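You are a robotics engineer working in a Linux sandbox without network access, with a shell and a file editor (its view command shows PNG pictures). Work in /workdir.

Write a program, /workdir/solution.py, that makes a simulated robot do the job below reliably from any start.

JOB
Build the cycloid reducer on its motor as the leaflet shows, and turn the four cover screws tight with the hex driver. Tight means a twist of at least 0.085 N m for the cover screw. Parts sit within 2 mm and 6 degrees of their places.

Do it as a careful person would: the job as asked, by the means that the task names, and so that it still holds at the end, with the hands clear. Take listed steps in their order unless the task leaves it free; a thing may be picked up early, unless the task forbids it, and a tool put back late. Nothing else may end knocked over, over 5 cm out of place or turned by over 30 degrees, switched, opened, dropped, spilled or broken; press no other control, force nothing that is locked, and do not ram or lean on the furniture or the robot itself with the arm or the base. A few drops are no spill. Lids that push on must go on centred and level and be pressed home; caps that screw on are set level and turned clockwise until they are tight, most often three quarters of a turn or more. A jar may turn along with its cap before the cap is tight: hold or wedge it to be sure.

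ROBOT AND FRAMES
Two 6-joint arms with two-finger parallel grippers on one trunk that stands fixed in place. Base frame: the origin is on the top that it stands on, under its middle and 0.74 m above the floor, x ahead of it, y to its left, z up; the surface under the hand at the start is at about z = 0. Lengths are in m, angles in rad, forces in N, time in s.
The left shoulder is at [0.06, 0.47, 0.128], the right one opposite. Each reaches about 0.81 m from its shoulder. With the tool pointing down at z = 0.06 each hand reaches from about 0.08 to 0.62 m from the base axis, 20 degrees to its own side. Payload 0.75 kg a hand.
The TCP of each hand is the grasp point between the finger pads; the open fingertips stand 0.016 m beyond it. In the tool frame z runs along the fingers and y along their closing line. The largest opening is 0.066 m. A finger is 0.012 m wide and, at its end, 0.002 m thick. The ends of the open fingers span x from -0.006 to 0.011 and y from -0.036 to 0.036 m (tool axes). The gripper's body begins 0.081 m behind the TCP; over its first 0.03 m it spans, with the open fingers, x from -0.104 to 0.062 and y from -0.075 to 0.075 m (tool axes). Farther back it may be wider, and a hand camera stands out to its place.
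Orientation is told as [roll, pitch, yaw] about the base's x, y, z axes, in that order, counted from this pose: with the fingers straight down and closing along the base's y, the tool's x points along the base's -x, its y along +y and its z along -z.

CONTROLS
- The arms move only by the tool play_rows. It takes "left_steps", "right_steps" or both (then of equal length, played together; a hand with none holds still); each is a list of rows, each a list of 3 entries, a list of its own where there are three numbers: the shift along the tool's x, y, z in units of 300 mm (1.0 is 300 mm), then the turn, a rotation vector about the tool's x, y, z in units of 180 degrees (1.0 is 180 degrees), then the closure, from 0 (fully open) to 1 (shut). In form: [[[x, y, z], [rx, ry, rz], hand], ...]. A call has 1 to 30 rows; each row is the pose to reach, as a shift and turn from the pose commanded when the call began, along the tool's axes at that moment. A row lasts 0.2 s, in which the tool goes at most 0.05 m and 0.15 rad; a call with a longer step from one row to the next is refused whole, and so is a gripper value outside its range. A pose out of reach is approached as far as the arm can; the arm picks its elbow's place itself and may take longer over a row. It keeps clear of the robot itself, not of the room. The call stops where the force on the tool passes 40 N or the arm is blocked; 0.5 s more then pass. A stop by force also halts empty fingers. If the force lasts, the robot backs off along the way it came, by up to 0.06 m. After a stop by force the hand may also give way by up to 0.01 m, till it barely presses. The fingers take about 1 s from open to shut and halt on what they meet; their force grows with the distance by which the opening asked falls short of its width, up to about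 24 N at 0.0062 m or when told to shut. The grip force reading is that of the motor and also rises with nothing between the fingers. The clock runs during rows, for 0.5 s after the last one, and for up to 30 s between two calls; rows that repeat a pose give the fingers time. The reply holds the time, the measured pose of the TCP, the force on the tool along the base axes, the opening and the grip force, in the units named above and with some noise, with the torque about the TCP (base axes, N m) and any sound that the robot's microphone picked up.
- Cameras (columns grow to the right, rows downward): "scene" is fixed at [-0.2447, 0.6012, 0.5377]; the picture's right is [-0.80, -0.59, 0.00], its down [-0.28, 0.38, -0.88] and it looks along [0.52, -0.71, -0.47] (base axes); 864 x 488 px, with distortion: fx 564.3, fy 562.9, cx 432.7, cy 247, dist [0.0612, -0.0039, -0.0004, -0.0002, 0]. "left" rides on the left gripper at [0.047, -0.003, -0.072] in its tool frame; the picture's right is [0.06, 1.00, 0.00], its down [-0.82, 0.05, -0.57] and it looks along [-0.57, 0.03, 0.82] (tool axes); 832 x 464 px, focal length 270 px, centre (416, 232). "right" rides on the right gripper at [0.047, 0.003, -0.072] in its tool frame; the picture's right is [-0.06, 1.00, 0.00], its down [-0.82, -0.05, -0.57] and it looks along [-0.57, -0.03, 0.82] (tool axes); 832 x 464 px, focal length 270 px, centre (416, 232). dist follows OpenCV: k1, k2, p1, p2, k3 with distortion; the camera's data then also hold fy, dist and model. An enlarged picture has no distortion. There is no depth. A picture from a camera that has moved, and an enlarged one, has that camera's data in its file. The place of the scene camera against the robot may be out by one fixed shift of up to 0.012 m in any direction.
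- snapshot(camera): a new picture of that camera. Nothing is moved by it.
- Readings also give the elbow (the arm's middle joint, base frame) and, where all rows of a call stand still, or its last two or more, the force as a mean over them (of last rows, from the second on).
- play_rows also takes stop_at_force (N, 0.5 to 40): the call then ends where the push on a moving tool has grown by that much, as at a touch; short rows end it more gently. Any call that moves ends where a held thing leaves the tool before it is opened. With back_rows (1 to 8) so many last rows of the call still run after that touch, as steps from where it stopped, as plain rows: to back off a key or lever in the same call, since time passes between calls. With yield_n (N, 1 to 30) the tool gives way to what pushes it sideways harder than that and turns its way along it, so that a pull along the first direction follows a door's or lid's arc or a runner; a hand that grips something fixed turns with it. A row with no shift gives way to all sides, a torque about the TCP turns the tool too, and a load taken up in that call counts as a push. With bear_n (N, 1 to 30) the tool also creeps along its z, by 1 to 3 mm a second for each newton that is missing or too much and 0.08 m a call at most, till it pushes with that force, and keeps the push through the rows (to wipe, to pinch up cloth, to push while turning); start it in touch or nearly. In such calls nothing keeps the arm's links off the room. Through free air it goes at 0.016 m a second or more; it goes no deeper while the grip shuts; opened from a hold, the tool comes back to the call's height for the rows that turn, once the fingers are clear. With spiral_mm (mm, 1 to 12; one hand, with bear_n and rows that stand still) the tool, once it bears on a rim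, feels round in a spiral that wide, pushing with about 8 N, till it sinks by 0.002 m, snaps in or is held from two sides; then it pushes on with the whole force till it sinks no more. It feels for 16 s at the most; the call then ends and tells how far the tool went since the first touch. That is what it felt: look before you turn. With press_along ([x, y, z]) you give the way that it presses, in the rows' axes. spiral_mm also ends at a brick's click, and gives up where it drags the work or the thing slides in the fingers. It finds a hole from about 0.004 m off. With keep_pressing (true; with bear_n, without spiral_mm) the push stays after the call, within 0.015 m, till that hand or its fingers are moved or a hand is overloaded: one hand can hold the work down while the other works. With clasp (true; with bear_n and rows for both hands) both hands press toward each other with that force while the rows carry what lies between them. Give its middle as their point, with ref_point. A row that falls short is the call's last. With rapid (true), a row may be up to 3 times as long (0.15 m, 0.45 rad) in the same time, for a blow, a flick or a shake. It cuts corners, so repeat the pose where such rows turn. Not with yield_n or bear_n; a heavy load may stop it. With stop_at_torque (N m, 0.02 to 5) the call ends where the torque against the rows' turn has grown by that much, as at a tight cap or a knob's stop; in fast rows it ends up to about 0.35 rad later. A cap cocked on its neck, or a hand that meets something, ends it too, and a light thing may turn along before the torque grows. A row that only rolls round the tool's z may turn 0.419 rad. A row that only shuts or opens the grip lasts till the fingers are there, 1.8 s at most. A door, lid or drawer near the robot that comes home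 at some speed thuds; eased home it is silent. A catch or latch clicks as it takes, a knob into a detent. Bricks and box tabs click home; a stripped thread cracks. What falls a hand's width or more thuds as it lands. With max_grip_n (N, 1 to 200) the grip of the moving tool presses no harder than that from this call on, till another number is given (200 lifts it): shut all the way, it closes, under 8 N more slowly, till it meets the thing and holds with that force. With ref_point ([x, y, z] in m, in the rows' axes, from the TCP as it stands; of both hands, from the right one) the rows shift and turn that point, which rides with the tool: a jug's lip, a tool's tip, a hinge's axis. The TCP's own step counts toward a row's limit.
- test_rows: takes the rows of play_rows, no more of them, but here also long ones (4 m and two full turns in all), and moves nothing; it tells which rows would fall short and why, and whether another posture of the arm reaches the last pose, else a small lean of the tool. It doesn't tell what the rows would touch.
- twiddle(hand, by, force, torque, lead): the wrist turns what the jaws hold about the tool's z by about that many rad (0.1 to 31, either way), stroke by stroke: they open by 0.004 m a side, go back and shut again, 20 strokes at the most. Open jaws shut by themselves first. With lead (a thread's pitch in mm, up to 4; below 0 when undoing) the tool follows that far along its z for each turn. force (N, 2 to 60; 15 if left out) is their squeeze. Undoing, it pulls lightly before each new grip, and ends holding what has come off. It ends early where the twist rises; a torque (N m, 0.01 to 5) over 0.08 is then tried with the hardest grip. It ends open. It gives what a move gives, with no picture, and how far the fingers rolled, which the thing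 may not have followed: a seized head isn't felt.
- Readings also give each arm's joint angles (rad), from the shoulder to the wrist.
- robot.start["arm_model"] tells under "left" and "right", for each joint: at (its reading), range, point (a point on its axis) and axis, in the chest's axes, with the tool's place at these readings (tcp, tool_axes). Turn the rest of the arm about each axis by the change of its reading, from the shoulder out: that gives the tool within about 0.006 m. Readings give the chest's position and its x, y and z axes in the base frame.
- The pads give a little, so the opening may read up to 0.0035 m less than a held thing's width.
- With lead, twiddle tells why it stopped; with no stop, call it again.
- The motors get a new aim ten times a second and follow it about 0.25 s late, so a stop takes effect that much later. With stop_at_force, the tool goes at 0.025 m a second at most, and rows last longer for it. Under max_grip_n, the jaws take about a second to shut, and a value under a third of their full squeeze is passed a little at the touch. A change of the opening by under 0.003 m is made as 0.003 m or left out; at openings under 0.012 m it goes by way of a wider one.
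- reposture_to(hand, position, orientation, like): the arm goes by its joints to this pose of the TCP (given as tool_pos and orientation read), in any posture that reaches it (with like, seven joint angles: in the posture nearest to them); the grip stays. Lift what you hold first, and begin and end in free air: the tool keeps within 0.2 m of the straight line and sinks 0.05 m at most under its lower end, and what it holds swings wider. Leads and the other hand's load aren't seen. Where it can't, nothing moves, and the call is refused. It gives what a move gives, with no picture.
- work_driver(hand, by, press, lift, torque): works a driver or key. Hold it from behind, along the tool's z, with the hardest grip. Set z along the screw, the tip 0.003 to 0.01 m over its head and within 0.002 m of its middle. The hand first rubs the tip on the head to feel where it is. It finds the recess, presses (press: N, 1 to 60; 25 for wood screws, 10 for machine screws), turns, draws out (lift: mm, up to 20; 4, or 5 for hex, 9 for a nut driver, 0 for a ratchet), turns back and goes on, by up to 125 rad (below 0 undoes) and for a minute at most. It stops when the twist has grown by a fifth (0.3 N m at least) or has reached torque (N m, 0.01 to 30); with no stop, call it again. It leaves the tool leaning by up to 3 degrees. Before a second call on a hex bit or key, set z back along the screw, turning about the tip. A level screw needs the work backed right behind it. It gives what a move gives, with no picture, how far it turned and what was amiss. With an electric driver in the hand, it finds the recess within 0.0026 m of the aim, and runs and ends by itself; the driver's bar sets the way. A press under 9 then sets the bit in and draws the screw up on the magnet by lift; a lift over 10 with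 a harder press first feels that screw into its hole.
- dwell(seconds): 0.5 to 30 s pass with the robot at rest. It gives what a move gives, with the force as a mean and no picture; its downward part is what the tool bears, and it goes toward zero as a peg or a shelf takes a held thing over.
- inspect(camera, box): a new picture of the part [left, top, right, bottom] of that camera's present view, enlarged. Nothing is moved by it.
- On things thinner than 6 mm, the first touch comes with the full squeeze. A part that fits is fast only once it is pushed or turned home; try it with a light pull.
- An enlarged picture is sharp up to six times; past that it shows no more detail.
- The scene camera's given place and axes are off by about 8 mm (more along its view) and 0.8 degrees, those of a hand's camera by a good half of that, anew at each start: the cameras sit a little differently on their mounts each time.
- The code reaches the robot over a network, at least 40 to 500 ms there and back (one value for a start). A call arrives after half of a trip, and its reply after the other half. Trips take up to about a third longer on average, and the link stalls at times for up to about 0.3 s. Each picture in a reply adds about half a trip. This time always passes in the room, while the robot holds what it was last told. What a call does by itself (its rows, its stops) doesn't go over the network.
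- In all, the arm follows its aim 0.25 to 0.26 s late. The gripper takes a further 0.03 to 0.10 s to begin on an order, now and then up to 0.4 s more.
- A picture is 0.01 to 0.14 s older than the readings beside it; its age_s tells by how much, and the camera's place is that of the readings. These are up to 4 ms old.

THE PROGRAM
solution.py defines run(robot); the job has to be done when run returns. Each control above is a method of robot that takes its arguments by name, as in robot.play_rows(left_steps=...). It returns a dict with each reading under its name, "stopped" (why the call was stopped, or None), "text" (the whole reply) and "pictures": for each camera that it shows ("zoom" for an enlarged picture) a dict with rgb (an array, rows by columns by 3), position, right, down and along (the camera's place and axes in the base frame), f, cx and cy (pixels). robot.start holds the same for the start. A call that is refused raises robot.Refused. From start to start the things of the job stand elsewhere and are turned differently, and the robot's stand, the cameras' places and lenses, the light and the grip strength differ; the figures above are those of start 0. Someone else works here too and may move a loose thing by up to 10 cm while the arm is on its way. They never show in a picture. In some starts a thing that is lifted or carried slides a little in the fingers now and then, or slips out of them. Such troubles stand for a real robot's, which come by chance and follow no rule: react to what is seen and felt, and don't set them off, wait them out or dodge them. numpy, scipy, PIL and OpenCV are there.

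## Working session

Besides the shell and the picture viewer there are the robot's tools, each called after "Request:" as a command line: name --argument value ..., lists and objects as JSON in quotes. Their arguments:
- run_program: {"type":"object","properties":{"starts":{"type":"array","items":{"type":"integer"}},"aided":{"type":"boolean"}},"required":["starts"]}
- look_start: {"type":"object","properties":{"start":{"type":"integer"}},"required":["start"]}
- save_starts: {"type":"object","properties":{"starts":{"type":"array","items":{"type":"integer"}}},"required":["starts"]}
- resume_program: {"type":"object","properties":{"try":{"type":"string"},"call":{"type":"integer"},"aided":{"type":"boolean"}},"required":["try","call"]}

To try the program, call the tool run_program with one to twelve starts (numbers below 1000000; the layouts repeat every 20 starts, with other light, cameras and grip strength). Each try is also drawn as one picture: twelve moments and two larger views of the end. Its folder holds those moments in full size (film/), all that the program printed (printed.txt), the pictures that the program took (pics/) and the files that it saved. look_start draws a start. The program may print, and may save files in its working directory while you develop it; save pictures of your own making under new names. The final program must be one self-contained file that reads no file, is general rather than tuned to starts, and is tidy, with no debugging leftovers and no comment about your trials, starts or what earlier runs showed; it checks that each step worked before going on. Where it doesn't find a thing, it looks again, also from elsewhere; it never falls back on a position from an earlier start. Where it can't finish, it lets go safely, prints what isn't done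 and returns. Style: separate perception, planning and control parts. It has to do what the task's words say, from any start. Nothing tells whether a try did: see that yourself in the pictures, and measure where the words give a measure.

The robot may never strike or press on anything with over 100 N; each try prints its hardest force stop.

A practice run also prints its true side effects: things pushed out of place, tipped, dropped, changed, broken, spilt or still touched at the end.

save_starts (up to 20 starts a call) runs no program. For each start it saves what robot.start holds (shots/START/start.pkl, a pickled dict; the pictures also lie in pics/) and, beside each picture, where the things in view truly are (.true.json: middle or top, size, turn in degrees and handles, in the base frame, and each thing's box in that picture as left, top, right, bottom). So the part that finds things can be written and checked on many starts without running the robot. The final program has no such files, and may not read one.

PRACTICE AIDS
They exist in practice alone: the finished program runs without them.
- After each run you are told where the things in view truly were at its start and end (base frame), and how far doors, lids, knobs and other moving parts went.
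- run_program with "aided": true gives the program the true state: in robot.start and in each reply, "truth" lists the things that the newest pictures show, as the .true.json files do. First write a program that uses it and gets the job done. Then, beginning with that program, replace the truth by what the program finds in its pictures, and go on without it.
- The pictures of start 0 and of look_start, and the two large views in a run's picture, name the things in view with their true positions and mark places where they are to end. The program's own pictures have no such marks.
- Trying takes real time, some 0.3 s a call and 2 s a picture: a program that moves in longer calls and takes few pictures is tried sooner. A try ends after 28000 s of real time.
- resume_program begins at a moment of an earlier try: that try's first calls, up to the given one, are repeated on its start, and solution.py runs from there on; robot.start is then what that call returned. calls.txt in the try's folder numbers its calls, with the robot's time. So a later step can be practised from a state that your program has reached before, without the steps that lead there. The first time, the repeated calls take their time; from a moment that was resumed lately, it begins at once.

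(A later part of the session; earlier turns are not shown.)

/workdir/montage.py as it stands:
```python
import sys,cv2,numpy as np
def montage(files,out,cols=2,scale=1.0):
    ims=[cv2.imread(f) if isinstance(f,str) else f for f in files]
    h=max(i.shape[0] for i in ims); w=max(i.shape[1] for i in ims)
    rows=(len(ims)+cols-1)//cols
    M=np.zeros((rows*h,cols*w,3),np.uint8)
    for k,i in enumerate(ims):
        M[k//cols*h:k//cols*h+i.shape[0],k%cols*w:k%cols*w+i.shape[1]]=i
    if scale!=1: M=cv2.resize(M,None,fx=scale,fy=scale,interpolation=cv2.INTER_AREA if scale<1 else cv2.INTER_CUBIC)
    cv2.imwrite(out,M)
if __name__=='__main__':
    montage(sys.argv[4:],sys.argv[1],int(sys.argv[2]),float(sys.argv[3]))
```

```bash
cd /workdir && for s in 126 129 136 123; do echo == $s; grep -B4 "TROUBLE.*not on its seat" runs/063_start$s/log.txt | cut -c1-170; done; python3 montage.py v/m.png 3 0.63 $(for s in 126 129 136 123; do grep -B1 "TROUBLE.*not on its seat" runs/063_start$s/log.txt | grep -o "[0-9]*_seated_screw" | sed "s#.*#runs/063_start$s/fits/&.jpg#"; done) runs/063_start125/fits/119_seated_screw.jpg; sed -n 60,230p src/e3_grasp.py
```

```text
== 126
[925 1352s]   147_assembly 0.67/292 [-0.8  0.2 -2.4 -0.2  0.4 -0.2]  0.2s
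[928 1356s]   sink -> [ 0.7 -0.2 -0.4 -0.   0.  -0.2] trim [-1.2  0.  -0.9]
[933 1362s]   lower -> [ 1.7  0.3  2.2  0.2 -0.6 -0. ] F[0.2, -1.0, 7.2]
[937 1365s]  148_seated_screw 0.30/189 [-0.3 -0.1 -2.6  0.2 -0.1 -0. ] true-err [ 1.6 -2.6 -5.5] tilt 14 0.0s
[937 1365s] TROUBLE Trouble('the screw is not on its seat')
== 129
[795 1298s]   132_assembly 0.56/815 [ 0.2 -0.3  1.6  0.5 -0.8 -0.1]  0.3s
[798 1303s]   sink -> [ 0.7  0.7 -2.4  0.1 -0.1  0. ] trim [ 1.5  3.6 -3. ]
[803 1310s]   lower -> [ 2.1  0.  -2.7 -0.2 -0.2  0.3] F[1.2, -0.6, 4.5]
[807 1314s]  133_seated_screw 0.14/190 [ 0.1  0.1  0.2  0.1 -0.   0. ] true-err [-8.5  1.9  0.6] tilt 18 0.0s
[807 1314s] TROUBLE Trouble('the screw is not on its seat')
== 136
[589 843s]   099_assembly 0.59/704 [ 1.3  0.3  0.8 -0.3 -0.4 -0.2]  0.2s
[592 847s]   sink -> [ 0.2 -0.2 -0.6  0.1 -0.1  0.1] trim [ 0.7 -1.4 -1.1]
[597 853s]   lower -> [ 1.3  0.3  2.3  0.3 -0.8 -0.2] F[1.3, 2.7, 8.1]
[601 856s]  100_seated_screw 0.37/185 [ 0.2  0.3  2.3 -0.2  0.1 -0. ] true-err [-19.1  -2.3   0.7] tilt 81 0.0s
[601 856s] TROUBLE Trouble('the screw is not on its seat')
--
[699 980s]   sink -> [-0.8  0.4  0.4  0.2  0.2  0.1] trim [-0.4  0.3  0. ]
[704 986s]   lower -> [ 1.3 -0.8  1.9 -0.3 -0.6  0.1] F[-0.9, 1.8, 5.2]
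[706 988s]  TEXT play_rows heard: thud
[708 990s]  112_seated_screw 0.22/186 [-0.1 -0.8  2.1  0.5 -0.1  0. ] true-err [-19.2  76.8  92.6] tilt 81 0.1s
[708 990s] TROUBLE Trouble('the screw is not on its seat')
== 123
[754 1346s]   129_assembly 0.56/97 [-0.   0.3  1.   0.1 -0.2 -0.3]  0.2s
[757 1350s]   sink -> [ 0.3  0.4  2.2 -0.1 -0.2  0. ] trim [ 0.9 -0.1 -1.4]
[763 1359s]   lower -> [ 0.8 -0.1  0.4 -0.2 -0.3  0.2] F[1.1, -1.6, -0.2]
[767 1363s]  130_seated_screw 0.38/185 [-0.4 -0.6  1.9  0.4 -0.4 -0. ] true-err [-4.  -1.6 -1.1] tilt 81 0.0s
[767 1363s] TROUBLE Trouble('the screw is not on its seat')
    for rank, pitch in enumerate(pitches):
        for yaw in YAWS:
            angles = vantage(arm.chain, arm.mount, point, hand_rotation(yaw, pitch), distance)
            if strain(arm.chain, angles) < math.inf:
                cost = strain(arm.chain, angles) + setback_cost(setbacks, arm, arm.chain.true_hand(angles))
                options.append((cost + 0.1 * rank + 0.1 * abs(angles[5]), angles))
    for _, angles in sorted(options, key=lambda option: option[0]):
        eye = apply(arm.chain.true_hand(angles), arm.mount[:3, 3])
        if obstacles.arm_gap(arm.chain, angles, FULL_OPENING) > 0.02 and not obstacles.hides(point, eye):
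            return angles
    return None


def tips_below_pad(rotation):
    return ((PAD - TIP_CORNERS) @ rotation.T)[:, 2].max()


def upright_grasp(kind, yaw, pitch):
    """The hand in the frame of a standing part."""
    rotation = hand_rotation(yaw, pitch)
    return pose((kind.floor + tips_below_pad(rotation)) * UP - rotation @ PAD, rotation)


def grasps(kind, placement, rough):
    """The ways to take a part that rests in this pose.  Rough ones do for moving it but not for fitting it."""
    axis = placement[:3, 2]
    if axis[2] > 0.9:
        pins_in_view = kind is FLANGE and not rough
        pitches = np.array([-24, -30, -36, -46] if pins_in_view else [0, -12, 12, -24, 24, -36, 36, -46]) * DEG
        return [Grasp(upright_grasp(kind, yaw, pitch), kind.width, 0.8 * abs(pitch)) for pitch in pitches for yaw in YAWS]
    floor = apply(placement, kind.points)[:, 2].min()
    ways = [(180, -40, 0.0), (180, -32, 0.4), (180, -46, 0.3), (0, 32, 1.2)]
    if rough:
        ways += [(yaw + flip, pitch, 0.5 * abs(pitch) * DEG + cost) for yaw, cost in ((0, 0), (90, 0.7), (25, 1), (-25, 1))
                 for flip in (0, 180) for pitch in (0, -15, 15, -30, 30, -42)]
    found = []
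    for yaw, pitch, cost in ways:
        rotation, lengthwise = hand_rotation(heading(axis) + yaw * DEG, pitch * DEG), yaw % 180 == 90
        centre = apply(placement, kind.middle if lengthwise else kind.hold * UP)
        pad = np.array([*centre[:2], max(centre[2], floor + 0.3 * MM + tips_below_pad(rotation))])
        pad -= (pad[2] - centre[2]) * math.tan(pitch * DEG) * level(heading(axis) + yaw * DEG)
        width = kind.height if lengthwise else kind.width
        found.append(Grasp(inverse(placement) @ pose(pad - rotation @ PAD, rotation), width, cost))
    return sorted(found, key=lambda grasp: grasp.cost)


def approach_cost(obstacles, chain, hand, opening, rise):
    """How awkward it is to come straight down to this pose from rise above it; inf where it can't be done."""
    cost, postures = 0.0, []
    for lift in (rise, 0, rise / 2):
        postures.append(chain.reach(shifted(hand, lift * UP)))
        cost = max(cost, strain(chain, postures[-1]))
        if cost == math.inf or np.abs(postures[0] - postures[-1]).max() > 0.8:
            return math.inf
    depth = -hand_spheres(round(opening, 3))[:, 2]
    wanted, spare = np.interp(depth, (-0.017, 0.0, 0.08), (0.001, 0.003, 0.007)), math.inf
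    for lift in (0.0012, 0.012, rise):
        spare = min(spare, (obstacles.hand_gaps(shifted(hand, lift * UP), opening) / wanted).min())
        if spare < 0.3:
            return math.inf
    if obstacles.arm_gap(chain, postures[0], opening) < 0.001:
        return math.inf
    return cost + 1.5 * max(0.0, 1.5 - spare) ** 2 + 0.1 * abs(postures[1][3])


class Planner:
    """Chooses arm, grasp and target for moving one thing.  setbacks are (arm, hand pose) that went wrong."""

    def __init__(self, scene, arms, thing, setbacks):
        self.scene, self.arms, self.thing, self.kind, self.setbacks = scene, arms, thing, thing.kind, setbacks
        self.obstacles, self.known = scene.obstacles(thing), {}

    def cost(self, arm, hand, width, rise):
        key = arm.side, width, rise, (hand.round(4) + 0.0).tobytes()
            self.known[key] = approach_cost(self.obstacles, arm.chain, hand, width + PLAY, rise)
            if self.known[key] < math.inf:
                self.known[key] += setback_cost(self.setbacks, arm, hand)

    def best_target(self, arm, grasp, targets, rise, start, bound=math.inf):
        """targets are (extra cost, pose), the cheapest first; start is the posture that the arm comes from."""
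        best = Plan(bound)
        for extra, target in targets:
            if extra >= best.cost:
                break
            cost = extra + self.cost(arm, target @ grasp.hand, grasp.width, rise)
            if cost < best.cost:
                cost += 0.05 * norm(arm.chain.reach(target @ grasp.hand) - start)
                best = min(best, Plan(cost, arm, grasp, target), key=lambda plan: plan.cost)
        return best

    def transfer(self, placement, targets, rise, rough=False, bound=math.inf):
        """The cheapest way from this pose to one of the targets in one grasp; no arm if none is under the bound."""
        best = Plan(bound)
        for grasp in grasps(self.kind, placement, rough):
            if grasp.cost + targets[0][0] >= best.cost:
                break
            for arm in self.arms:
                hand = placement @ grasp.hand
                cost = grasp.cost + self.cost(arm, hand, grasp.width, HOVER)
                if cost < best.cost:
                    plan = self.best_target(arm, grasp, targets, rise, arm.chain.reach(hand), best.cost - cost)
                    best = plan._replace(cost=plan.cost + cost) if plan.arm else best
        return best

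    def free_places(self):
        """Places on the bench with room all round, the roomiest first."""
        grid = np.array([(x, y, 0) for x in np.arange(0.1, 0.5, 0.01) for y in np.arange(-0.4, 0.41, 0.01)])
        room = np.minimum(*(self.obstacles.distances(grid + (0, 0, z)).min(0) + z / 2 for z in (0.002, 0.05)))
        merit = np.minimum(room - self.kind.size, 0.06) - 0.05 * np.linalg.norm(grid - (0.25, 0, 0), axis=1)
        places = []
        while len(places) < 14 and merit.max() > 0.004:
            places.append(grid[merit.argmax()])
            merit[np.linalg.norm(grid - places[-1], axis=1) < 0.07] = -1
        return places

    def resting_poses(self):
        """Poses on the free places that differ from the present one by a turn about the vertical alone."""
        tilt = min(self.kind.tilts, key=lambda tilt: abs(math.cos(tilt) - self.thing.pose[2, 2]))
        own = Rotation.from_matrix(self.thing.pose[:3, :3]).as_euler("ZYZ")[2] if tilt else 0.0
        return [self.kind.resting(place, yaw, tilt) @ pose(rotation=rot_z(own))
                for place in self.free_places() for yaw in YAWS[::2]]

    def relay(self, targets, rise, bound):
        """The cheapest way to a place on the bench from where the thing can go on to one of the targets."""
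        stops = [(self.transfer(stop, targets, rise, bound=bound).cost, stop) for stop in self.resting_poses()]
        stops = sorted((stop for stop in stops if stop[0] < bound), key=lambda stop: stop[0])
        return self.transfer(self.thing.pose, stops, HOVER, True, bound) if stops else Plan()

    def targets(self, seat):
        return [(0.0, seat @ turn) for turn in self.kind.turns()]

    def direct(self, seat, rise):
        return self.transfer(self.thing.pose, self.targets(seat), rise)

    def plan(self, seat, rise):
        """A plan, and whether it ends at the seat."""
        direct = self.direct(seat, rise)
        relay = self.relay(self.targets(seat), rise, min(direct.cost, 12) - 1) if direct.cost > 1.8 else Plan()
        return (relay, False) if relay.arm else (direct, True)

    def put_away(self, arm):
        """Where on the bench this arm can leave the thing that it holds."""
        grasp = Grasp(inverse(arm.held), arm.opening, 0.0)
        return self.best_target(arm, grasp, [(0.0, stop) for stop in self.resting_poses()], HOVER, arm.angles)

    def press(self, targets, opening):
        """How to bring the open fingertips to the level of its top, on either side, with the thing in one of these poses."""
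        plans = []
        for pitch in np.array([0, -10, -20]) * DEG:
            rotation = hand_rotation(0, pitch)
            hand = pose(self.kind.height * UP - rotation @ TIP_CORNERS.mean(0), rotation)
            for arm in self.arms:
                costs = [(approach_cost(self.obstacles, arm.chain, target @ hand, opening, 0.06), target)
                         for target in targets]
                cost, target = min(costs, key=lambda pair: pair[0])
                cost += 3 * abs(pitch) + norm(arm.chain.shoulder - target[:3, 3])
                cost += setback_cost(self.setbacks, arm, target @ hand)
                plans.append(Plan(cost, arm, Grasp(hand, opening, 0.0), target) if cost < math.inf else Plan())
        return min(plans, key=lambda plan: plan.cost)


def setback_cost(setbacks, arm, hand):
    return sum(2.5 * math.exp(-norm(difference(hand, other) / np.repeat((0.06, 0.6), 3)) ** 2)
               for culprit, other in setbacks if culprit is arm)
```

View /workdir/v/m.png

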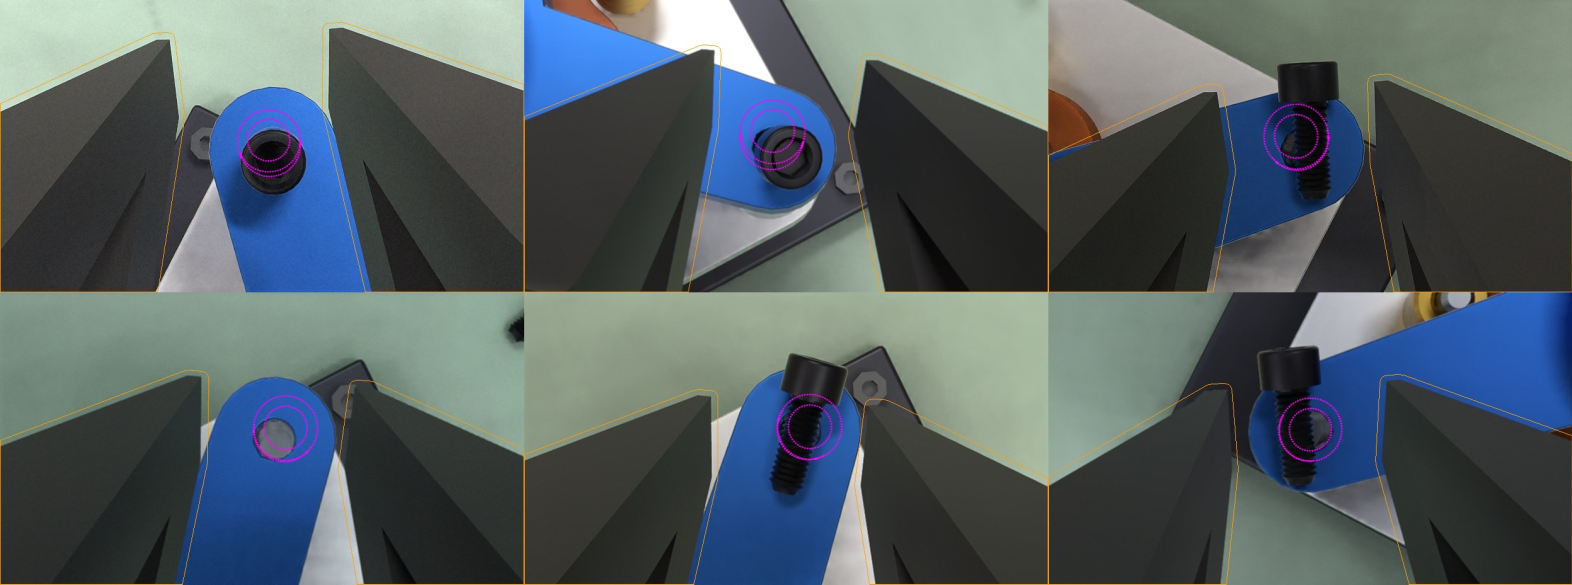

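```bash
cd /workdir && for s in 128 137; do echo == $s; awk '/===== bearing/,/TROUBLE/' runs/063_start$s/log.txt | cut -c1-170 | head -32; done; python3 montage.py v/m.png 3 0.63 $(for s in 128 137; do ls runs/063_start$s/fits/*held_bearing.jpg | tail -1;  ls runs/063_start$s/fits/*assembly.jpg | tail -1; ls runs/063_start$s/fits/*seated_bearing.jpg | tail -1; done); cat src/e2_scene.py
```

```text
== 128
[445 812s] fit ===== bearing 0
[448 817s]  077_fallen_bearing 0.75/442 [-1.2  2.5 -0.5 -0.  -0.1 -0. ] true-err [ 4.2  0.6 -0.5] tilt 0 0.1s
[448 817s]  take right bearing at [   1. -171.    6.] lean 0 cost 0.0
[451 823s]   078_resting_bearing 0.72/442 [-0.3 -0.2 -0.6  0.1 -0.3 -0. ] true-err [ 3.9  0.3 -0.6] tilt 0 0.1s
[454 828s]   sink -> [-0.2  0.9  0.9 -0.3 -0.1 -0. ] trim [-0.1 -0.  -0.5]
[459 835s]   lower -> [-0.6  0.4 -0.4  0.2 -0.   0.1] F[-1.0, 0.6, -0.7]
[461 839s]  take -> w 40.8
[462 842s]  insert right lean 0
[463 842s]   079_held_bearing 0.83/388 [ 1.3 -0.4  0.7  0.2 -0.2  0. ] true-err [ 5.6 -4.2 -1.1] tilt 0 0.1s
[464 842s]   080_assembly 0.54/1798 [-0.3  0.3 -0.2  0.3  0.1  0.1]  0.2s
[467 847s]   sink -> [-1.  -0.2 -2.8 -0.1  0.2 -0.2] trim [-1.  -0.4  1. ]
[470 852s]   lower -> [-1.1  0.2 26.8  0.5 -0.3 -0.3] F[1.3, 4.5, 13.2]
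[471 856s]  circle -> [-1.5 -0.3 26.8  0.1 -0.1  0.2] F[4.3, 10.5, 7.5] (0.002, 6)
[479 870s]  push -> [-3.  -0.3 -2.4 -0.2  0.2  0.5] F[2.5, 5.1, 31.0]
[483 874s]  081_seated_bearing 0.22/442 [-0.1  0.5 24.  -0.6 -0.1  0. ] true-err [ 9.7 -3.9 -1.1] tilt 22 0.2s
[483 874s] TROUBLE Trouble('the bearing is not on its seat')
[513 918s] fit ===== bearing 0
[513 918s] TROUBLE Trouble('no clear view of [0.27, -0.03]')
[538 954s] fit ===== bearing 0
[538 954s] TROUBLE Trouble('no clear view of [0.27, -0.03]')
[563 990s] fit ===== bearing 0
[563 990s] TROUBLE Trouble('no clear view of [0.27, -0.03]')
[588 1026s] fit ===== bearing 0
[588 1026s] TROUBLE Trouble('no clear view of [0.27, -0.03]')
[613 1063s] fit ===== bearing 0
[613 1063s] TROUBLE Trouble('no clear view of [0.27, -0.03]')
[638 1099s] fit ===== bearing 0
[638 1099s] TROUBLE Trouble('no clear view of [0.27, -0.03]')
[663 1136s] fit ===== bearing 0
[663 1136s] TROUBLE Trouble('no clear view of [0.27, -0.03]')
[688 1173s] fit ===== bearing 0
[688 1173s] TROUBLE Trouble('no clear view of [0.27, -0.03]')
== 137
[640 1134s] fit ===== bearing 0
[644 1144s]  118_fallen_bearing 0.80/442 [ 0.9  0.5 -1.4 -0.   0.1  0. ] true-err [19.8  0.1 -1.4] tilt 0 0.1s
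[644 1144s]  take right bearing at [ 356. -109.    6.] lean 0 cost 0.0
[647 1151s]   119_resting_bearing 0.74/442 [-0.5 -0.8 -1.7  0.2 -0.2  0. ] true-err [19.3 -0.7 -1.7] tilt 0 0.1s
[650 1156s]   sink -> [ 0.  -0.5  0.7  0.2 -0.   0.2] trim [ 0.2 -0.7 -0.6]
[655 1162s]   lower -> [ 0.6 -1.3 -0.2  0.  -0.  -0.1] F[3.0, 2.6, -1.0]
[657 1166s]  take -> w 41.3
[658 1169s]  insert right lean 0
[659 1169s]   120_held_bearing 0.74/388 [-2.  -1.1  0.5 -0.1 -0.1  0. ] true-err [20.1 -0.4 -1. ] tilt 0 0.1s
[660 1169s]   121_assembly 0.53/1983 [ 0.  -0.  -0.3  0.2  0.1  0. ]  0.2s
[663 1174s]   sink -> [-0.9 -1.4 -2.8 -0.3  0.2 -0. ] trim [-0.8  0.  -0.4]
[666 1178s]   lower -> [-1.1  0.1 26.8  0.4 -0.1  0.1] F[2.1, 6.7, 8.9]
[667 1183s]  circle -> [-1.   0.3 26.7  0.  -0.   0. ] F[1.3, 5.5, 7.3] (0.002, 6)
[677 1198s]  push -> [-2.8 -1.7 -2.2 -0.8  0.2  0.5] F[-3.8, -8.1, 32.1]
[681 1202s]  122_seated_bearing 0.29/407 [-0.4  0.2 23.   0.5 -0.5 -0. ] true-err [18.6  0.8 -3.3] tilt 8 0.2s
[681 1202s] TROUBLE Trouble('the bearing is not on its seat')
[710 1245s] fit ===== bearing 0
[710 1245s] TROUBLE Trouble('no clear view of [0.29, 0.02]')
[735 1280s] fit ===== bearing 0
[735 1280s] TROUBLE Trouble('no clear view of [0.29, 0.02]')
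[760 1316s] fit ===== bearing 0
[760 1316s] TROUBLE Trouble('no clear view of [0.29, 0.02]')
[785 1352s] fit ===== bearing 0
[785 1352s] TROUBLE Trouble('no clear view of [0.29, 0.02]')
[810 1388s] fit ===== bearing 0
[810 1388s] TROUBLE Trouble('no clear view of [0.29, 0.02]')
[835 1422s] fit ===== bearing 0
[835 1422s] TROUBLE Trouble('no clear view of [0.29, 0.02]')
[860 1458s] fit ===== bearing 0
[860 1458s] TROUBLE Trouble('no clear view of [0.29, 0.02]')
[885 1494s] fit ===== bearing 0
[885 1494s] TROUBLE Trouble('no clear view of [0.29, 0.02]')
# ======================================================================================
# Planning: what stands where
# ======================================================================================

MOTOR_SLABS = ([slab(-60, -49, 2, (84, 64)), slab(-49, 0, 8, (55, 55)), slab(0, 16, 5), slab(0, 27, 3)]
               + [slab(0, 21, 3, at=at) for at in PINS] + [slab(0, 29, 9, at=at) for at in POSTS])
RACK_SLABS = [slab(0, 16, 0, (80, 12)), slab(0, 4, 0, (91, 12))]
STAND_SLABS = [slab(0, 45, 0, (18, 18)), slab(0, 4, 0, (31, 18))]
LEAFLET_SLABS = [(pose([0.094, 0, 0.121], rot_y(28.5 * DEG)), np.array([0.025, 0.218, 0.154]), 0.0),
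                 slab(0, 120, 0, (60, 218), (135, 0))]
UNKNOWN_SLABS = [slab(0, 150, 0, (400, 600), (400, 0)), slab(0, 280, 0, (140, 600), (700, 0))]
ROBOT_SLABS = ([slab(0, 44, 50), slab(0, 102, 36), (pose([-0.093, 0, 0.4], rot_y(-0.3)), np.array([0, 0, 0.33]), 0.02)]
               + [slab(0, high, radius, at=(60, y)) for high, radius in ((24, 110), (104, 86), (155, 54)) for y in (-470, 470)])


STAND_DEPTH = 0.041
TIGHT_HEIGHT = 0.0167
CAM_SEAT = pose([0.003, 0, 0])

# A part's place in the motor's frame.  It may first meet something at entry above there,
# and the fingers have to bring it to within slack.
Seat = collections.namedtuple("Seat", "kind pose entry slack", defaults=(0.0025,))


def placed(slabs, placement):
    return [(placement @ middle, half, radius) for middle, half, radius in slabs]


class Thing:
    def __init__(self, kind, placement, seated=False):
        self.kind, self.pose, self.seated, self.tight = kind, placement, seated, False

    @property
    def middle(self):
        return apply(self.pose, self.kind.middle)

    @property
    def top(self):
        return apply(self.pose, self.kind.height * UP)

    @property
    def on_motor(self):
        return self.middle[2] > PLATE_HEIGHT


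class Scene:
    """The fixtures, by name, and the loose and the fitted things."""

    SLABS = {"motor": MOTOR_SLABS, "rack": RACK_SLABS, "stand": STAND_SLABS, "leaflet": LEAFLET_SLABS,
             "unknown": UNKNOWN_SLABS}

    def __init__(self):
        self.fixtures, self.things, self.tool = {"unknown": pose()}, [], None

    def seated(self, kind):
        return [thing for thing in self.things if thing.kind is kind and thing.seated]

    def loose(self, kind):
        return [thing for thing in self.things if thing.kind is kind and not thing.seated]

    def obstacles(self, without=None, things=True):
        slabs = list(ROBOT_SLABS)
        for name, placement in self.fixtures.items():
            slabs += placed(self.SLABS[name], placement)
        for thing in self.things if things else ():
            if thing is not without:
                slabs += placed(thing.kind.slabs, thing.pose)
        return Obstacles(slabs)

    def next_seat(self, kind):
        count = len(self.seated(kind))
        if kind is ROLLER:
            return Seat(kind, pose([*PINS[count] * MM, 0]), 0.021)
        if kind is CAM:
            return Seat(kind, CAM_SEAT, 0.027)
        if kind is DISC:
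            return Seat(kind, CAM_SEAT @ pose(rotation=rot_z(30 * DEG)), 0.021)
        if kind is FLANGE:
            return Seat(kind, pose(0.0005 * UP, rot_z(30 * DEG)), 0.021)
        if kind is BEARING:
            return Seat(kind, pose(0.022 * UP), 0.029, 0.031)
        if kind is COVER:
            return Seat(kind, pose(0.026 * UP), 0.025, 0.0015)
        return Seat(kind, pose([*POSTS[count] * MM, 0.023]), 0.010)

    def assembly(self):
        """The shape of the motor with what has been fitted to it, screws apart."""
        shape = motor_shape()
        for thing in self.things:
            if thing.seated and thing.kind not in (SCREW, DRIVER):
                shape.add(thing.kind.shape, inverse(self.fixtures["motor"]) @ thing.pose)
        return shape

    def find_fixtures(self, views):
        """Takes the rack, the leaflet and the driver in its stand from views of the bench; True if all were seen."""
        names = ["rack", "leaflet"]
        found = {name: spot(views, name) for name in [*names, "driver"]}
        if not all(found.values()):
            return False
        self.fixtures.pop("unknown", None)
        self.fixtures.update({name: found[name][0][1] for name in names})
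        place = found["driver"][0][1][:3, 3]
        self.fixtures["stand"] = pose(place, self.fixtures["rack"][:3, :3])
        self.tool = Thing(DRIVER, pose(place + 0.004 * UP), seated=True)
        self.things = [self.tool]
        return True

    def find_parts(self, views):
        """Replaces the loose parts by those that the views of the bench show."""
        self.things = [thing for thing in self.things if thing.seated or thing.on_motor]
        cover, fixed = self.obstacles(), self.obstacles(things=False)
        for kind in PARTS:
            missing = kind.count - sum(thing.kind is kind for thing in self.things)
            for _, found in spot(views, kind.name) if missing else ():
                point = found[:3, 3] + 0.007 * UP
                eyes = [view.camera[:3, 3] for view in views if view.shows(view.project(point))[0]]
                if missing and not all(cover.hides(point, eye) for eye in eyes):
                    self.things.append(Thing(kind, kind.resting(fixed.support(point), heading(found[:3, 0]), kind.tilts[0])))
                    missing -= 1
```

View /workdir/v/m.png

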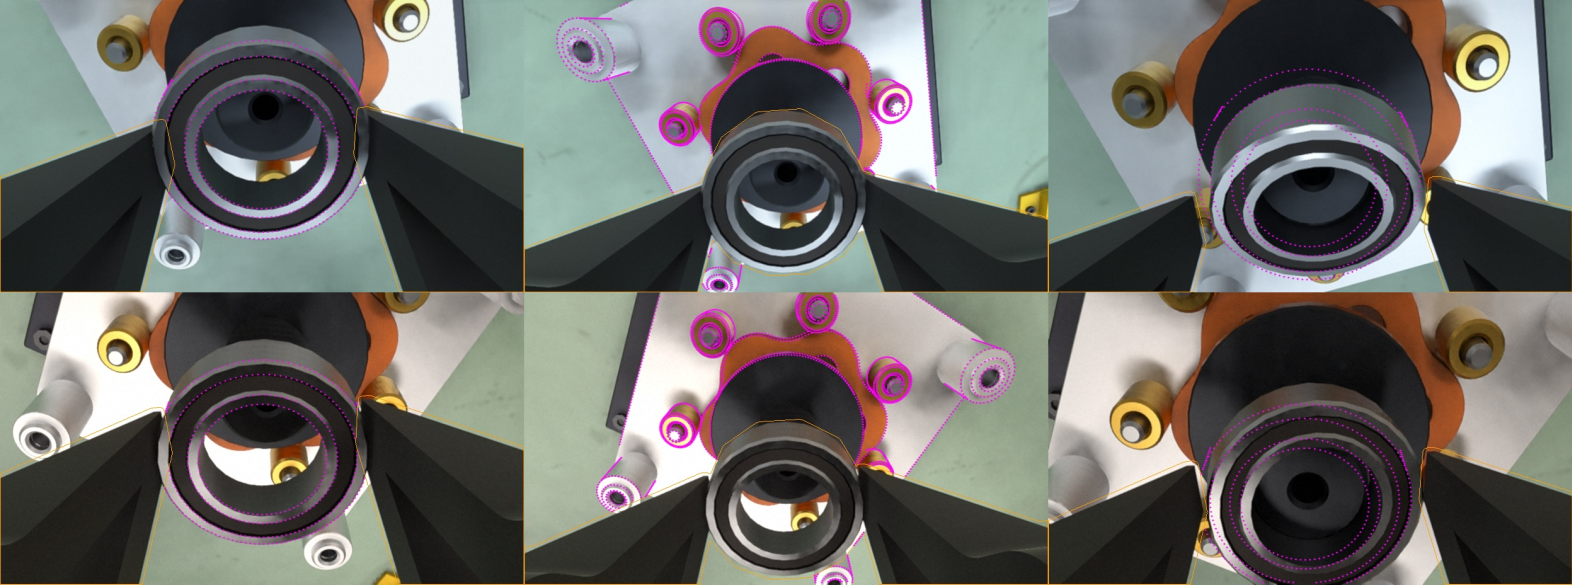

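```bash
cd /workdir && for d in runs/063_start12[03569] runs/063_start13[68] runs/044_start* runs/042_start*; do echo == $d; awk '/===== bearing/,/===== cover/' $d/log.txt | awk '/insert/,0' | grep -v "=====\|assembly" | sed 's/^\[[0-9 s]*\] *//; s/ [0-9.]*s$//' | cut -c1-110 | tr '\n' '|' | cut -c1-900; echo; done
```

```text
== runs/063_start120
insert right lean 0|078_held_bearing 0.67/382 [ 0.2 -0.9  0.4  0.1 -0.1 -0.1] true-err [-3.5  1.5 -0.8] tilt 0|079_held_bearing 0.68/382 [ 0.2 -0.9  0.4  0.1 -0.1 -0.1] true-err [-3.5  1.5 -0.8] tilt 0|sink -> [ 0.8 -0.1 -3.  -0.2  0.1  0.1] trim [-1.1 -1.4 -0.9]|lower -> [ 0.   0.4 26.7  0.4 -0.1 -0.1] F[-2.9, -4.8, 11.6]|circle -> [ 0.   0.1 26.5 -0.1  0.  -0.3] F[5.2, 7.1, 10.8] (0.002, 6)|push -> [ 0.1 -0.6 -1.4 -0.3  0.1 -0.5] F[2.9, 5.8, 34.9]|081_seated_bearing 0.49/442 [-0.6 -0.2 -0.  -0.2 -0.5 -0. ] true-err [-3.8  1.8 -0.4] tilt 0|

== runs/063_start123
insert right lean 12|112_held_bearing 0.76/372 [-0.6 -0.3  0.3 -0.3 -0.1  0.1] true-err [-2.7 -1.  -0.6] tilt 0|sink -> [ 1.1 -0.2  0.2  0.1 -0.1 -0.4] trim [-0.7  0.5  0.3]|lower -> [ 0.1  0.7 26.5  0.3 -0.4 -0. ] F[2.8, 8.1, 11.0]|circle -> [-0.9  0.2 26.6  0.1 -0.1 -0. ] F[4.1, 8.8, 7.7] (0.002, 6)|push -> [-1.8  0.9 -3.  -0.3  0.1  0.1] F[5.2, 12.7, 35.2]|114_seated_bearing 0.66/422 [ 0.1 -0.6 -0.8  0.3 -0.8 -0. ] true-err [-2.5 -0.4 -0.7] tilt 0|

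== runs/063_start125
insert right lean 12|072_held_bearing 0.76/385 [ 0.2 -1.1  0.3 -0.3  0.1  0.2] true-err [ 3.3  4.  -0.5] tilt 0|sink -> [-0.3 -0.6 -1.8  0.1  0.1 -0.4] trim [-0.1 -0.5  1.4]|lower -> [ 0.2 -0.3 26.5  0.3 -0.2 -0. ] F[1.8, 3.0, 7.0]|circle -> [ 0.6 -0.3 26.2  0.1  0.1 -0.2] F[1.5, 1.8, 2.6] (0.002, 6)|push -> [ 0.8 -1.1 -4.3 -0.1  0.5 -0.9] F[0.5, 0.8, 29.9]|074_seated_bearing 0.45/442 [-0.5 -0.3 -0.8  0.  -0.1  0. ] true-err [ 4.4  3.7 -0.8] tilt 0|

== runs/063_start126
insert right lean 0|103_held_bearing 0.80/388 [-0.2  0.1  0.2  0.  -0.5  0. ] true-err [ 0.3 -3.2 -0.6] tilt 0|sink -> [-0.4 -0.2 -0.1  0.  -0.  -0. ] trim [0.5 0.3 1.4]|lower -> [-0.  -0.4 26.4  0.2 -0.3  0.3] F[3.2, 5.2, 12.4]|circle -> [-0.  -0.3 26.3 -0.3  0.  -0.3] F[3.0, 4.6, 5.8] (0.002, 6)|push -> [-0.8 -1.8 -3.  -0.7  0.2  0.3] F[-1.9, -2.6, 30.2]|105_seated_bearing 0.85/417 [ 0.4 -0.2 26.3  0.7  2.2  0. ] true-err [-0.6 -3.5 -0.6] tilt 3|press_home |106_seated_bearing 0.86/442 [ 0.6 -0.2 25.9  0.4  2.5  0. ] true-err [-0.3 -3.5 -1.1] tilt 3|sink -> [-0.  -0.1 -0.3 -0.   0.  -0.1] trim [0.9 0.5 0.3]|lower -> [ 0.9  1.1 27.   0.4 -0.1  0. ] F[4.8, 8.2, 12.6]|TEXT play_rows stopped in row 1 (right hand): the force on the tool passed its limit at 41 N (the readings are|push -> [-0.   0.9 -0.2 -0.1  0.   0.2] F[3.6, 6.2, 4.3]|press_home -> right|107_seated_bearing 0.73/442 [-0.1 -0.

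== runs/063_start129
insert right lean 0|072_held_bearing 0.75/382 [-0.1 -1.1  0.6  0.  -0.2  0. ] true-err [-10.9   2.3  -0.4] tilt 0|sink -> [-0.7  0.1 -2.3 -0.2  0.   0. ] trim [ 0.3 -0.2 -0.8]|lower -> [ 0.9  0.7 26.3  0.7 -0.6 -0. ] F[8.0, 10.9, 9.1]|circle -> [ 0.2 -0.9 23.4  0.  -0.2 -0. ] F[-1.0, -2.6, -0.2] (0.002, 6)|push -> [ 0.7 -3.7 -1.  -0.3  0.  -0.5] F[2.4, 1.9, 38.3]|074_seated_bearing 0.77/442 [-0.3  0.3 19.8 -3.   0.4 -0. ] true-err [-10.5   2.8  -0.5] tilt 4|press_home |075_seated_bearing 0.79/440 [-0.5  0.3 19.4 -2.9  0.3 -0. ] true-err [-10.7   2.8  -0.9] tilt 4|sink -> [-0.2  0.3 -0.8 -0.2  0.2  0. ] trim [-0.5 -0.1 -0.5]|lower -> [ 0.4  0.3 20.6  0.4 -0.4 -0. ] F[3.0, 5.1, 7.8]|TEXT play_rows stopped in row 1 (right hand): the force on the tool passed its limit at 42 N (the readings are|push -> [ 0.3 -0.6  0.3  0.1 -0.2 -0.1] F[6.0, 7.1, 5.1]|press_home -> right|076_seated_bearing 0.5

== runs/063_start136
insert right lean 24|077_held_bearing 0.74/376 [ 0.5  0.6  0.1  0.5 -0.1 -0. ] true-err [-15.9  -2.8  -1.2] tilt 0|sink -> [-0.3 -0.2 -3.1 -0.2  0.   0.4] trim [ 0.6 -0.7  0.1]|lower -> [ 0.8  0.8 26.8  0.4 -0.  -0.2] F[5.0, 8.5, 7.1]|circle -> [ 0.7  0.6 26.8  0.2  0.1 -0.2] F[0.6, 2.8, 3.8] (0.002, 6)|push -> [ 1.4 -0.2 -2.2  0.4  0.2 -0.1] F[-2.7, -5.9, 26.5]|079_seated_bearing 0.57/442 [ 0.3 -0.3 -0.5  0.2 -0.2  0. ] true-err [-16.5  -3.3  -0.7] tilt 0|

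== runs/063_start138
insert left lean 12|089_held_bearing 0.76/377 [ 0.3 -0.5  1.  -0.4 -0.6  0.2] true-err [ 5.2 -1.2 -1.3] tilt 0|sink -> [ 0.8  1.  -2.4  0.3 -0.1  0. ] trim [0.1 1.2 0.5]|lower -> [ 0.  -1.2 23.7 -0.8 -0.4 -0.1] F[4.3, -9.5, 10.4]|circle -> [-0.4 -0.9 23.4 -0.4 -0.1 -0.2] F[7.2, -11.7, 11.0] (0.002, 6)|push -> [-1.4 -0.  -1.7  0.2 -0.1 -0.3] F[3.0, -6.6, 34.0]|091_seated_bearing 0.45/442 [-0.2  0.1  1.2 -0.3  0.3 -0. ] true-err [ 5.  -2.  -0.5] tilt 0|press_home |092_seated_bearing 0.65/442 [ 0.2  0.6  0.7 -0.1 -0.   0. ] true-err [ 5.3 -1.4 -0.9] tilt 0|sink -> [ 0.2 -0.8 -1.3 -0.1  0.1 -0.1] trim [-0.1 -0.8  1.4]|lower -> [ 0.5 -0.2  2.8  0.1 -0.  -0.2] F[-0.8, -1.1, 1.9]|TEXT play_rows stopped in row 1 (right hand): the force on the tool passed its limit at 40 N (the readings are|push -> [-0.  -0.5  0.2 -0.1 -0.1 -0.1] F[3.4, 7.1, 5.1]|press_home -> right|093_seated_bearing 0.65/442 [ 

== runs/044_start16
insert right lean 24|079_held_bearing 0.70/370 [ 0.1  0.1  0.9  0.2 -0.1  0. ] true-err [-17.2  -2.3  -0.6] tilt 0|080_held_bearing 0.70/370 [ 0.1  0.   0.9  0.2 -0.1  0. ] true-err [-17.2  -2.4  -0.5] tilt 0|sink -> [ 0.1 -0.2 -1.5 -0.3  0.2 -0.1] trim [-0.1  0.1 -0.1]|lower -> [ 0.7 -0.1 25.   0.4 -0.3 -0.1] F[6.9, 13.3, 7.4]|circle -> [ 0.1 -0.8 22.  -0.2 -0.  -0.1] F[2.9, 4.9, 4.1] (0.002, 6)|push -> [ 0.1 -1.1 -2.3 -0.1 -0.   0.3] F[-0.1, -3.6, 30.9]|082_seated_bearing 0.54/442 [ 0.  -0.3 -0.6  0.3 -0.2  0. ] true-err [-17.4  -2.7  -0.3] tilt 0|

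== runs/044_start2
insert right lean 0|073_held_bearing 0.80/386 [-0.1  0.   0.5  0.1 -0.   0. ] true-err [ 3.9 -2.5 -0.6] tilt 0|sink -> [ 0.5 -0.5 -0.8  0.  -0.  -0. ] trim [-0.4 -0.6  1.5]|lower -> [ 0.1  0.3 27.1  0.2 -0.3  0.2] F[5.5, 8.2, 6.6]|circle -> [-0.4  0.2 26.8  0.  -0.   0.1] F[-4.6, -6.5, -0.1] (0.002, 6)|push -> [-2.   0.  -3.4 -0.2  0.1  0.2] F[-2.2, -1.3, 28.6]|075_seated_bearing 0.84/442 [-0.1 -0.4 17.6  0.5  0.1 -0. ] true-err [ 3.7 -3.3 -0.7] tilt 1|press_home |076_seated_bearing 0.82/442 [-0.1 -0.6 16.9  0.5  0.1 -0. ] true-err [ 3.7 -3.4 -1.3] tilt 1|sink -> [ 1.1 -0.7 -1.  -0.1 -0.3 -0.1] trim [-0.3 -0.7 -0.2]|lower -> [-0.3  0.1 17.8  0.3 -0.1 -0. ] F[5.4, 7.4, 3.8]|TEXT play_rows stopped in row 1 (right hand): the force on the tool passed its limit at 40 N (the readings are|push -> [ 0.1  0.4 -0.3 -0.  -0.4  0.3] F[4.8, 6.3, 4.8]|press_home -> right|077_seated_bearing 0.61/442 [ 

== runs/044_start4
insert right lean 0|095_held_bearing 0.77/384 [ 0.1 -0.3  0.4  0.3 -0.2 -0. ] true-err [-4.3 -4.8 -0.4] tilt 0|sink -> [-0.2  0.9  1.3 -0.   0.1 -0.1] trim [-0.9  0.2 -0.6]|lower -> [ 1.   0.1 26.6  0.2 -0.4 -0.1] F[4.4, 8.8, 11.0]|circle -> [ 1.   0.  26.4  0.1 -0.1 -0.1] F[1.8, 4.1, 4.3] (0.002, 6)|push -> [ 1.4 -1.5 -3.  -0.3 -0.  -0.3] F[1.5, 3.1, 30.1]|097_seated_bearing 0.57/442 [-0.1 -0.8 -1.   0.   0.3 -0. ] true-err [-4.1 -3.8 -0.8] tilt 0|

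== runs/044_start7
insert right lean 12|078_held_bearing 0.70/374 [-0.2 -0.4  0.5  0.3 -0.3  0.1] true-err [-2.9 -1.6 -0.6] tilt 0|sink -> [-0.2  1.   2.3  0.2 -0.1  0. ] trim [ 1.6 -0.9  2. ]|lower -> [ 0.4  0.4 26.9  0.3 -0.1  0.1] F[3.5, 8.5, 10.3]|circle -> [-0.1 -0.3 24.5 -0.   0.1  0.3] F[0.6, 0.3, 3.9] (0.002, 6)|push -> [-0.3 -0.4 -2.5 -0.   0.2  0.1] F[2.8, 7.3, 33.1]|080_seated_bearing 0.51/442 [ 0.2 -0.7 -0.5 -0.   0.1  0. ] true-err [-3.4 -1.8 -0.6] tilt 0|

== runs/042_start0
insert right lean 1|095_held_bearing 0.76/390 [-0.  -0.   0.1 -0.  -0.1 -0.1] true-err [-2.7  2.  -0.1] tilt 1|sink -> [-0.1 -0.4  0.1  0.2 -0.1 -0.2] trim [-0.2  1.2  2. ]|lower -> [ 0.   0.1  2.8  0.4 -0.1 -0.1] F[2.4, 1.8, 14.8]|wiggle -> z 128.8 F[-5.1, -8.8, 1.9]|097_held_bearing 0.77/389 [ 0.  -0.   0.1 -0.3  0.1 -0.1] true-err [-2.4  1.4  0.1] tilt 1|sink -> [-0.2  0.  -1.2  0.2 -0.1 -0.1] trim [-0.1  0.4  0.8]|lower -> [ 0.   0.   2.7  0.4 -0.3 -0.1] F[1.3, 2.6, 14.6]|wiggle -> z 128.7 F[-5.5, -6.2, 3.1]|099_held_bearing 0.77/389 [-0.   0.   0.  -0.2  0.1 -0.1] true-err [-2.3  1.8 -0.5] tilt 1|sink -> [-0.8  0.4 -1.2 -0.1  0.2 -0. ] trim [1.1 0.2 1.5]|lower -> [-1.   0.1  2.7  0.2  0.   0.1] F[0.2, 0.9, 13.7]|wiggle -> z 128.6 F[-4.6, -6.8, 5.4]|101_held_bearing 0.77/388 [ 0.  -0.   0.  -0.1 -0.  -0.1] true-err [-2.3  2.5 -0.3] tilt 0|sink -> [-0.  -0.  -3.2  0.3 -0.   0. ] trim 

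== runs/042_start1
insert right lean 11|099_held_bearing 0.77/375 [ 0.1 -0.   0.1  0.  -0.5  0. ] true-err [11.9 -1.8 -0.8] tilt 1|sink -> [-0.1 -0.4 -0.2 -0.2  0.1  0.1] trim [-0.5  0.4  1.6]|lower -> [ 0.2  1.1  2.6  0.6 -0.3 -0. ] F[6.2, 12.6, 8.8]|wiggle -> z 127.7 F[-7.4, -14.8, -1.6]|101_seated_bearing 0.81/422 [ 0.1 -0.2 25.9 -0.4  0.3  0. ] true-err [11.5 -1.9 -0.8] tilt 2|press_home |102_seated_bearing 0.88/442 [ 0.4  0.  25.6 -1.8  0.5  0. ] true-err [11.8 -1.7 -1.1] tilt 2|sink -> [ 0.5  1.3 -2.6  0.1  0.  -0.2] trim [ 0.6 -0.5 -0.1]|lower -> [ 1.1  0.1 25.6 -0.2  0.  -0.2] F[1.7, -3.0, 11.6]|TEXT play_rows stopped in row 1 (left hand): the force on the tool passed its limit at 40 N (the readings are |press_home -> left|103_seated_bearing 0.69/442 [ 0.3 -0.4 -1.1 -0.  -0.   0. ] true-err [11.7 -2.1 -0.7] tilt 0|

== runs/042_start3
insert right lean 11|110_held_bearing 0.77/372 [ 0.1 -0.1  0.  -0.7 -0.2  0. ] true-err [-7.8 -1.4 -0.6] tilt 1|sink -> [-0.8  0.6 -2.3  0.   0.1 -0.2] trim [ 0.5 -0.8  1.8]|lower -> [-0.5  0.2  2.9  0.7 -0.3  0. ] F[3.8, 5.6, 11.7]|wiggle -> z 126.7 F[-8.6, -12.6, 0.2]|112_held_bearing 0.82/372 [ 0.1 -0.2  0.2 -3.2 -0.7 -0.1] true-err [-7.6 -1.7 -0.2] tilt 4|sink -> [-0.8  2.   4.6  1.  -0.3  0.3] trim [ 1.2 -2.2  0.6]|lower -> [-1.1  3.6 12.1  1.4 -0.5  0.4] F[4.4, 8.9, 12.9]|wiggle -> z 126.5 F[-6.7, -9.6, -4.7]|lower -> [-0.3  0.6  2.   0.5 -0.1  0.1] F[3.0, 6.2, 11.2]|114_seated_bearing 0.49/422 [-0.2  1.  25.  -1.7 -0.4 -0. ] true-err [-8.6 -1.  -2. ] tilt 7|press_home |115_seated_bearing 0.25/442 [-0.7  0.5 23.4  1.8  0.3  0. ] true-err [-9.1 -1.6 -3.6] tilt 7|sink -> [ 0.4  0.1  2.9 -0.3 -0.1 -0. ] trim [-0.5  0.4  0.6]|lower -> [ 1.2 -0.6 28.  -0.7 -0.4  0.1] F[4.1, -6.9, 9.6]|T

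== runs/042_start5
insert right lean 12|096_held_bearing 0.82/381 [-0.  -0.   0.  -0.1  0.1 -0. ] true-err [ 5.4  5.5 -1.2] tilt 0|sink -> [-0.4 -0.1 -3.2 -0.2  0.2 -0.1] trim [-0.1 -0.1  1. ]|lower -> [-0.4 -0.4  2.5  0.3  0.2 -0.3] F[5.0, 7.1, 10.1]|wiggle -> z 130.0 F[-10.1, -12.9, 1.7]|098_held_bearing 0.80/382 [-0.  -0.   0.  -0.4 -0.1 -0. ] true-err [ 5.1  5.  -1.3] tilt 0|sink -> [ 0.1 -0.4 -0.1  0.   0.2 -0.1] trim [-0.3  0.1  1. ]|lower -> [-0.3 -0.5  2.8  0.4 -0.2 -0.4] F[4.5, 5.1, 11.0]|wiggle -> z 129.9 F[-11.2, -13.2, 2.9]|100_held_bearing 0.78/381 [ 0.  -0.   0.  -0.7 -0.2  0. ] true-err [ 5.9  4.4 -1.2] tilt 1|sink -> [-0.6  0.4 -0.4 -0.2  0.2 -0.1] trim [0.4 0.3 2.2]|lower -> [-1.3  0.2  2.8  0.3 -0.2 -0. ] F[4.3, 5.9, 10.0]|wiggle -> z 130.3 F[-10.1, -13.1, 2.6]|102_held_bearing 0.78/380 [ 0.  -0.   0.  -0.6 -0.2  0. ] true-err [ 5.4  5.3 -1.2] tilt 0|sink -> [ 0.1 -0.4  0.5  0.1  0.  -0.2
```

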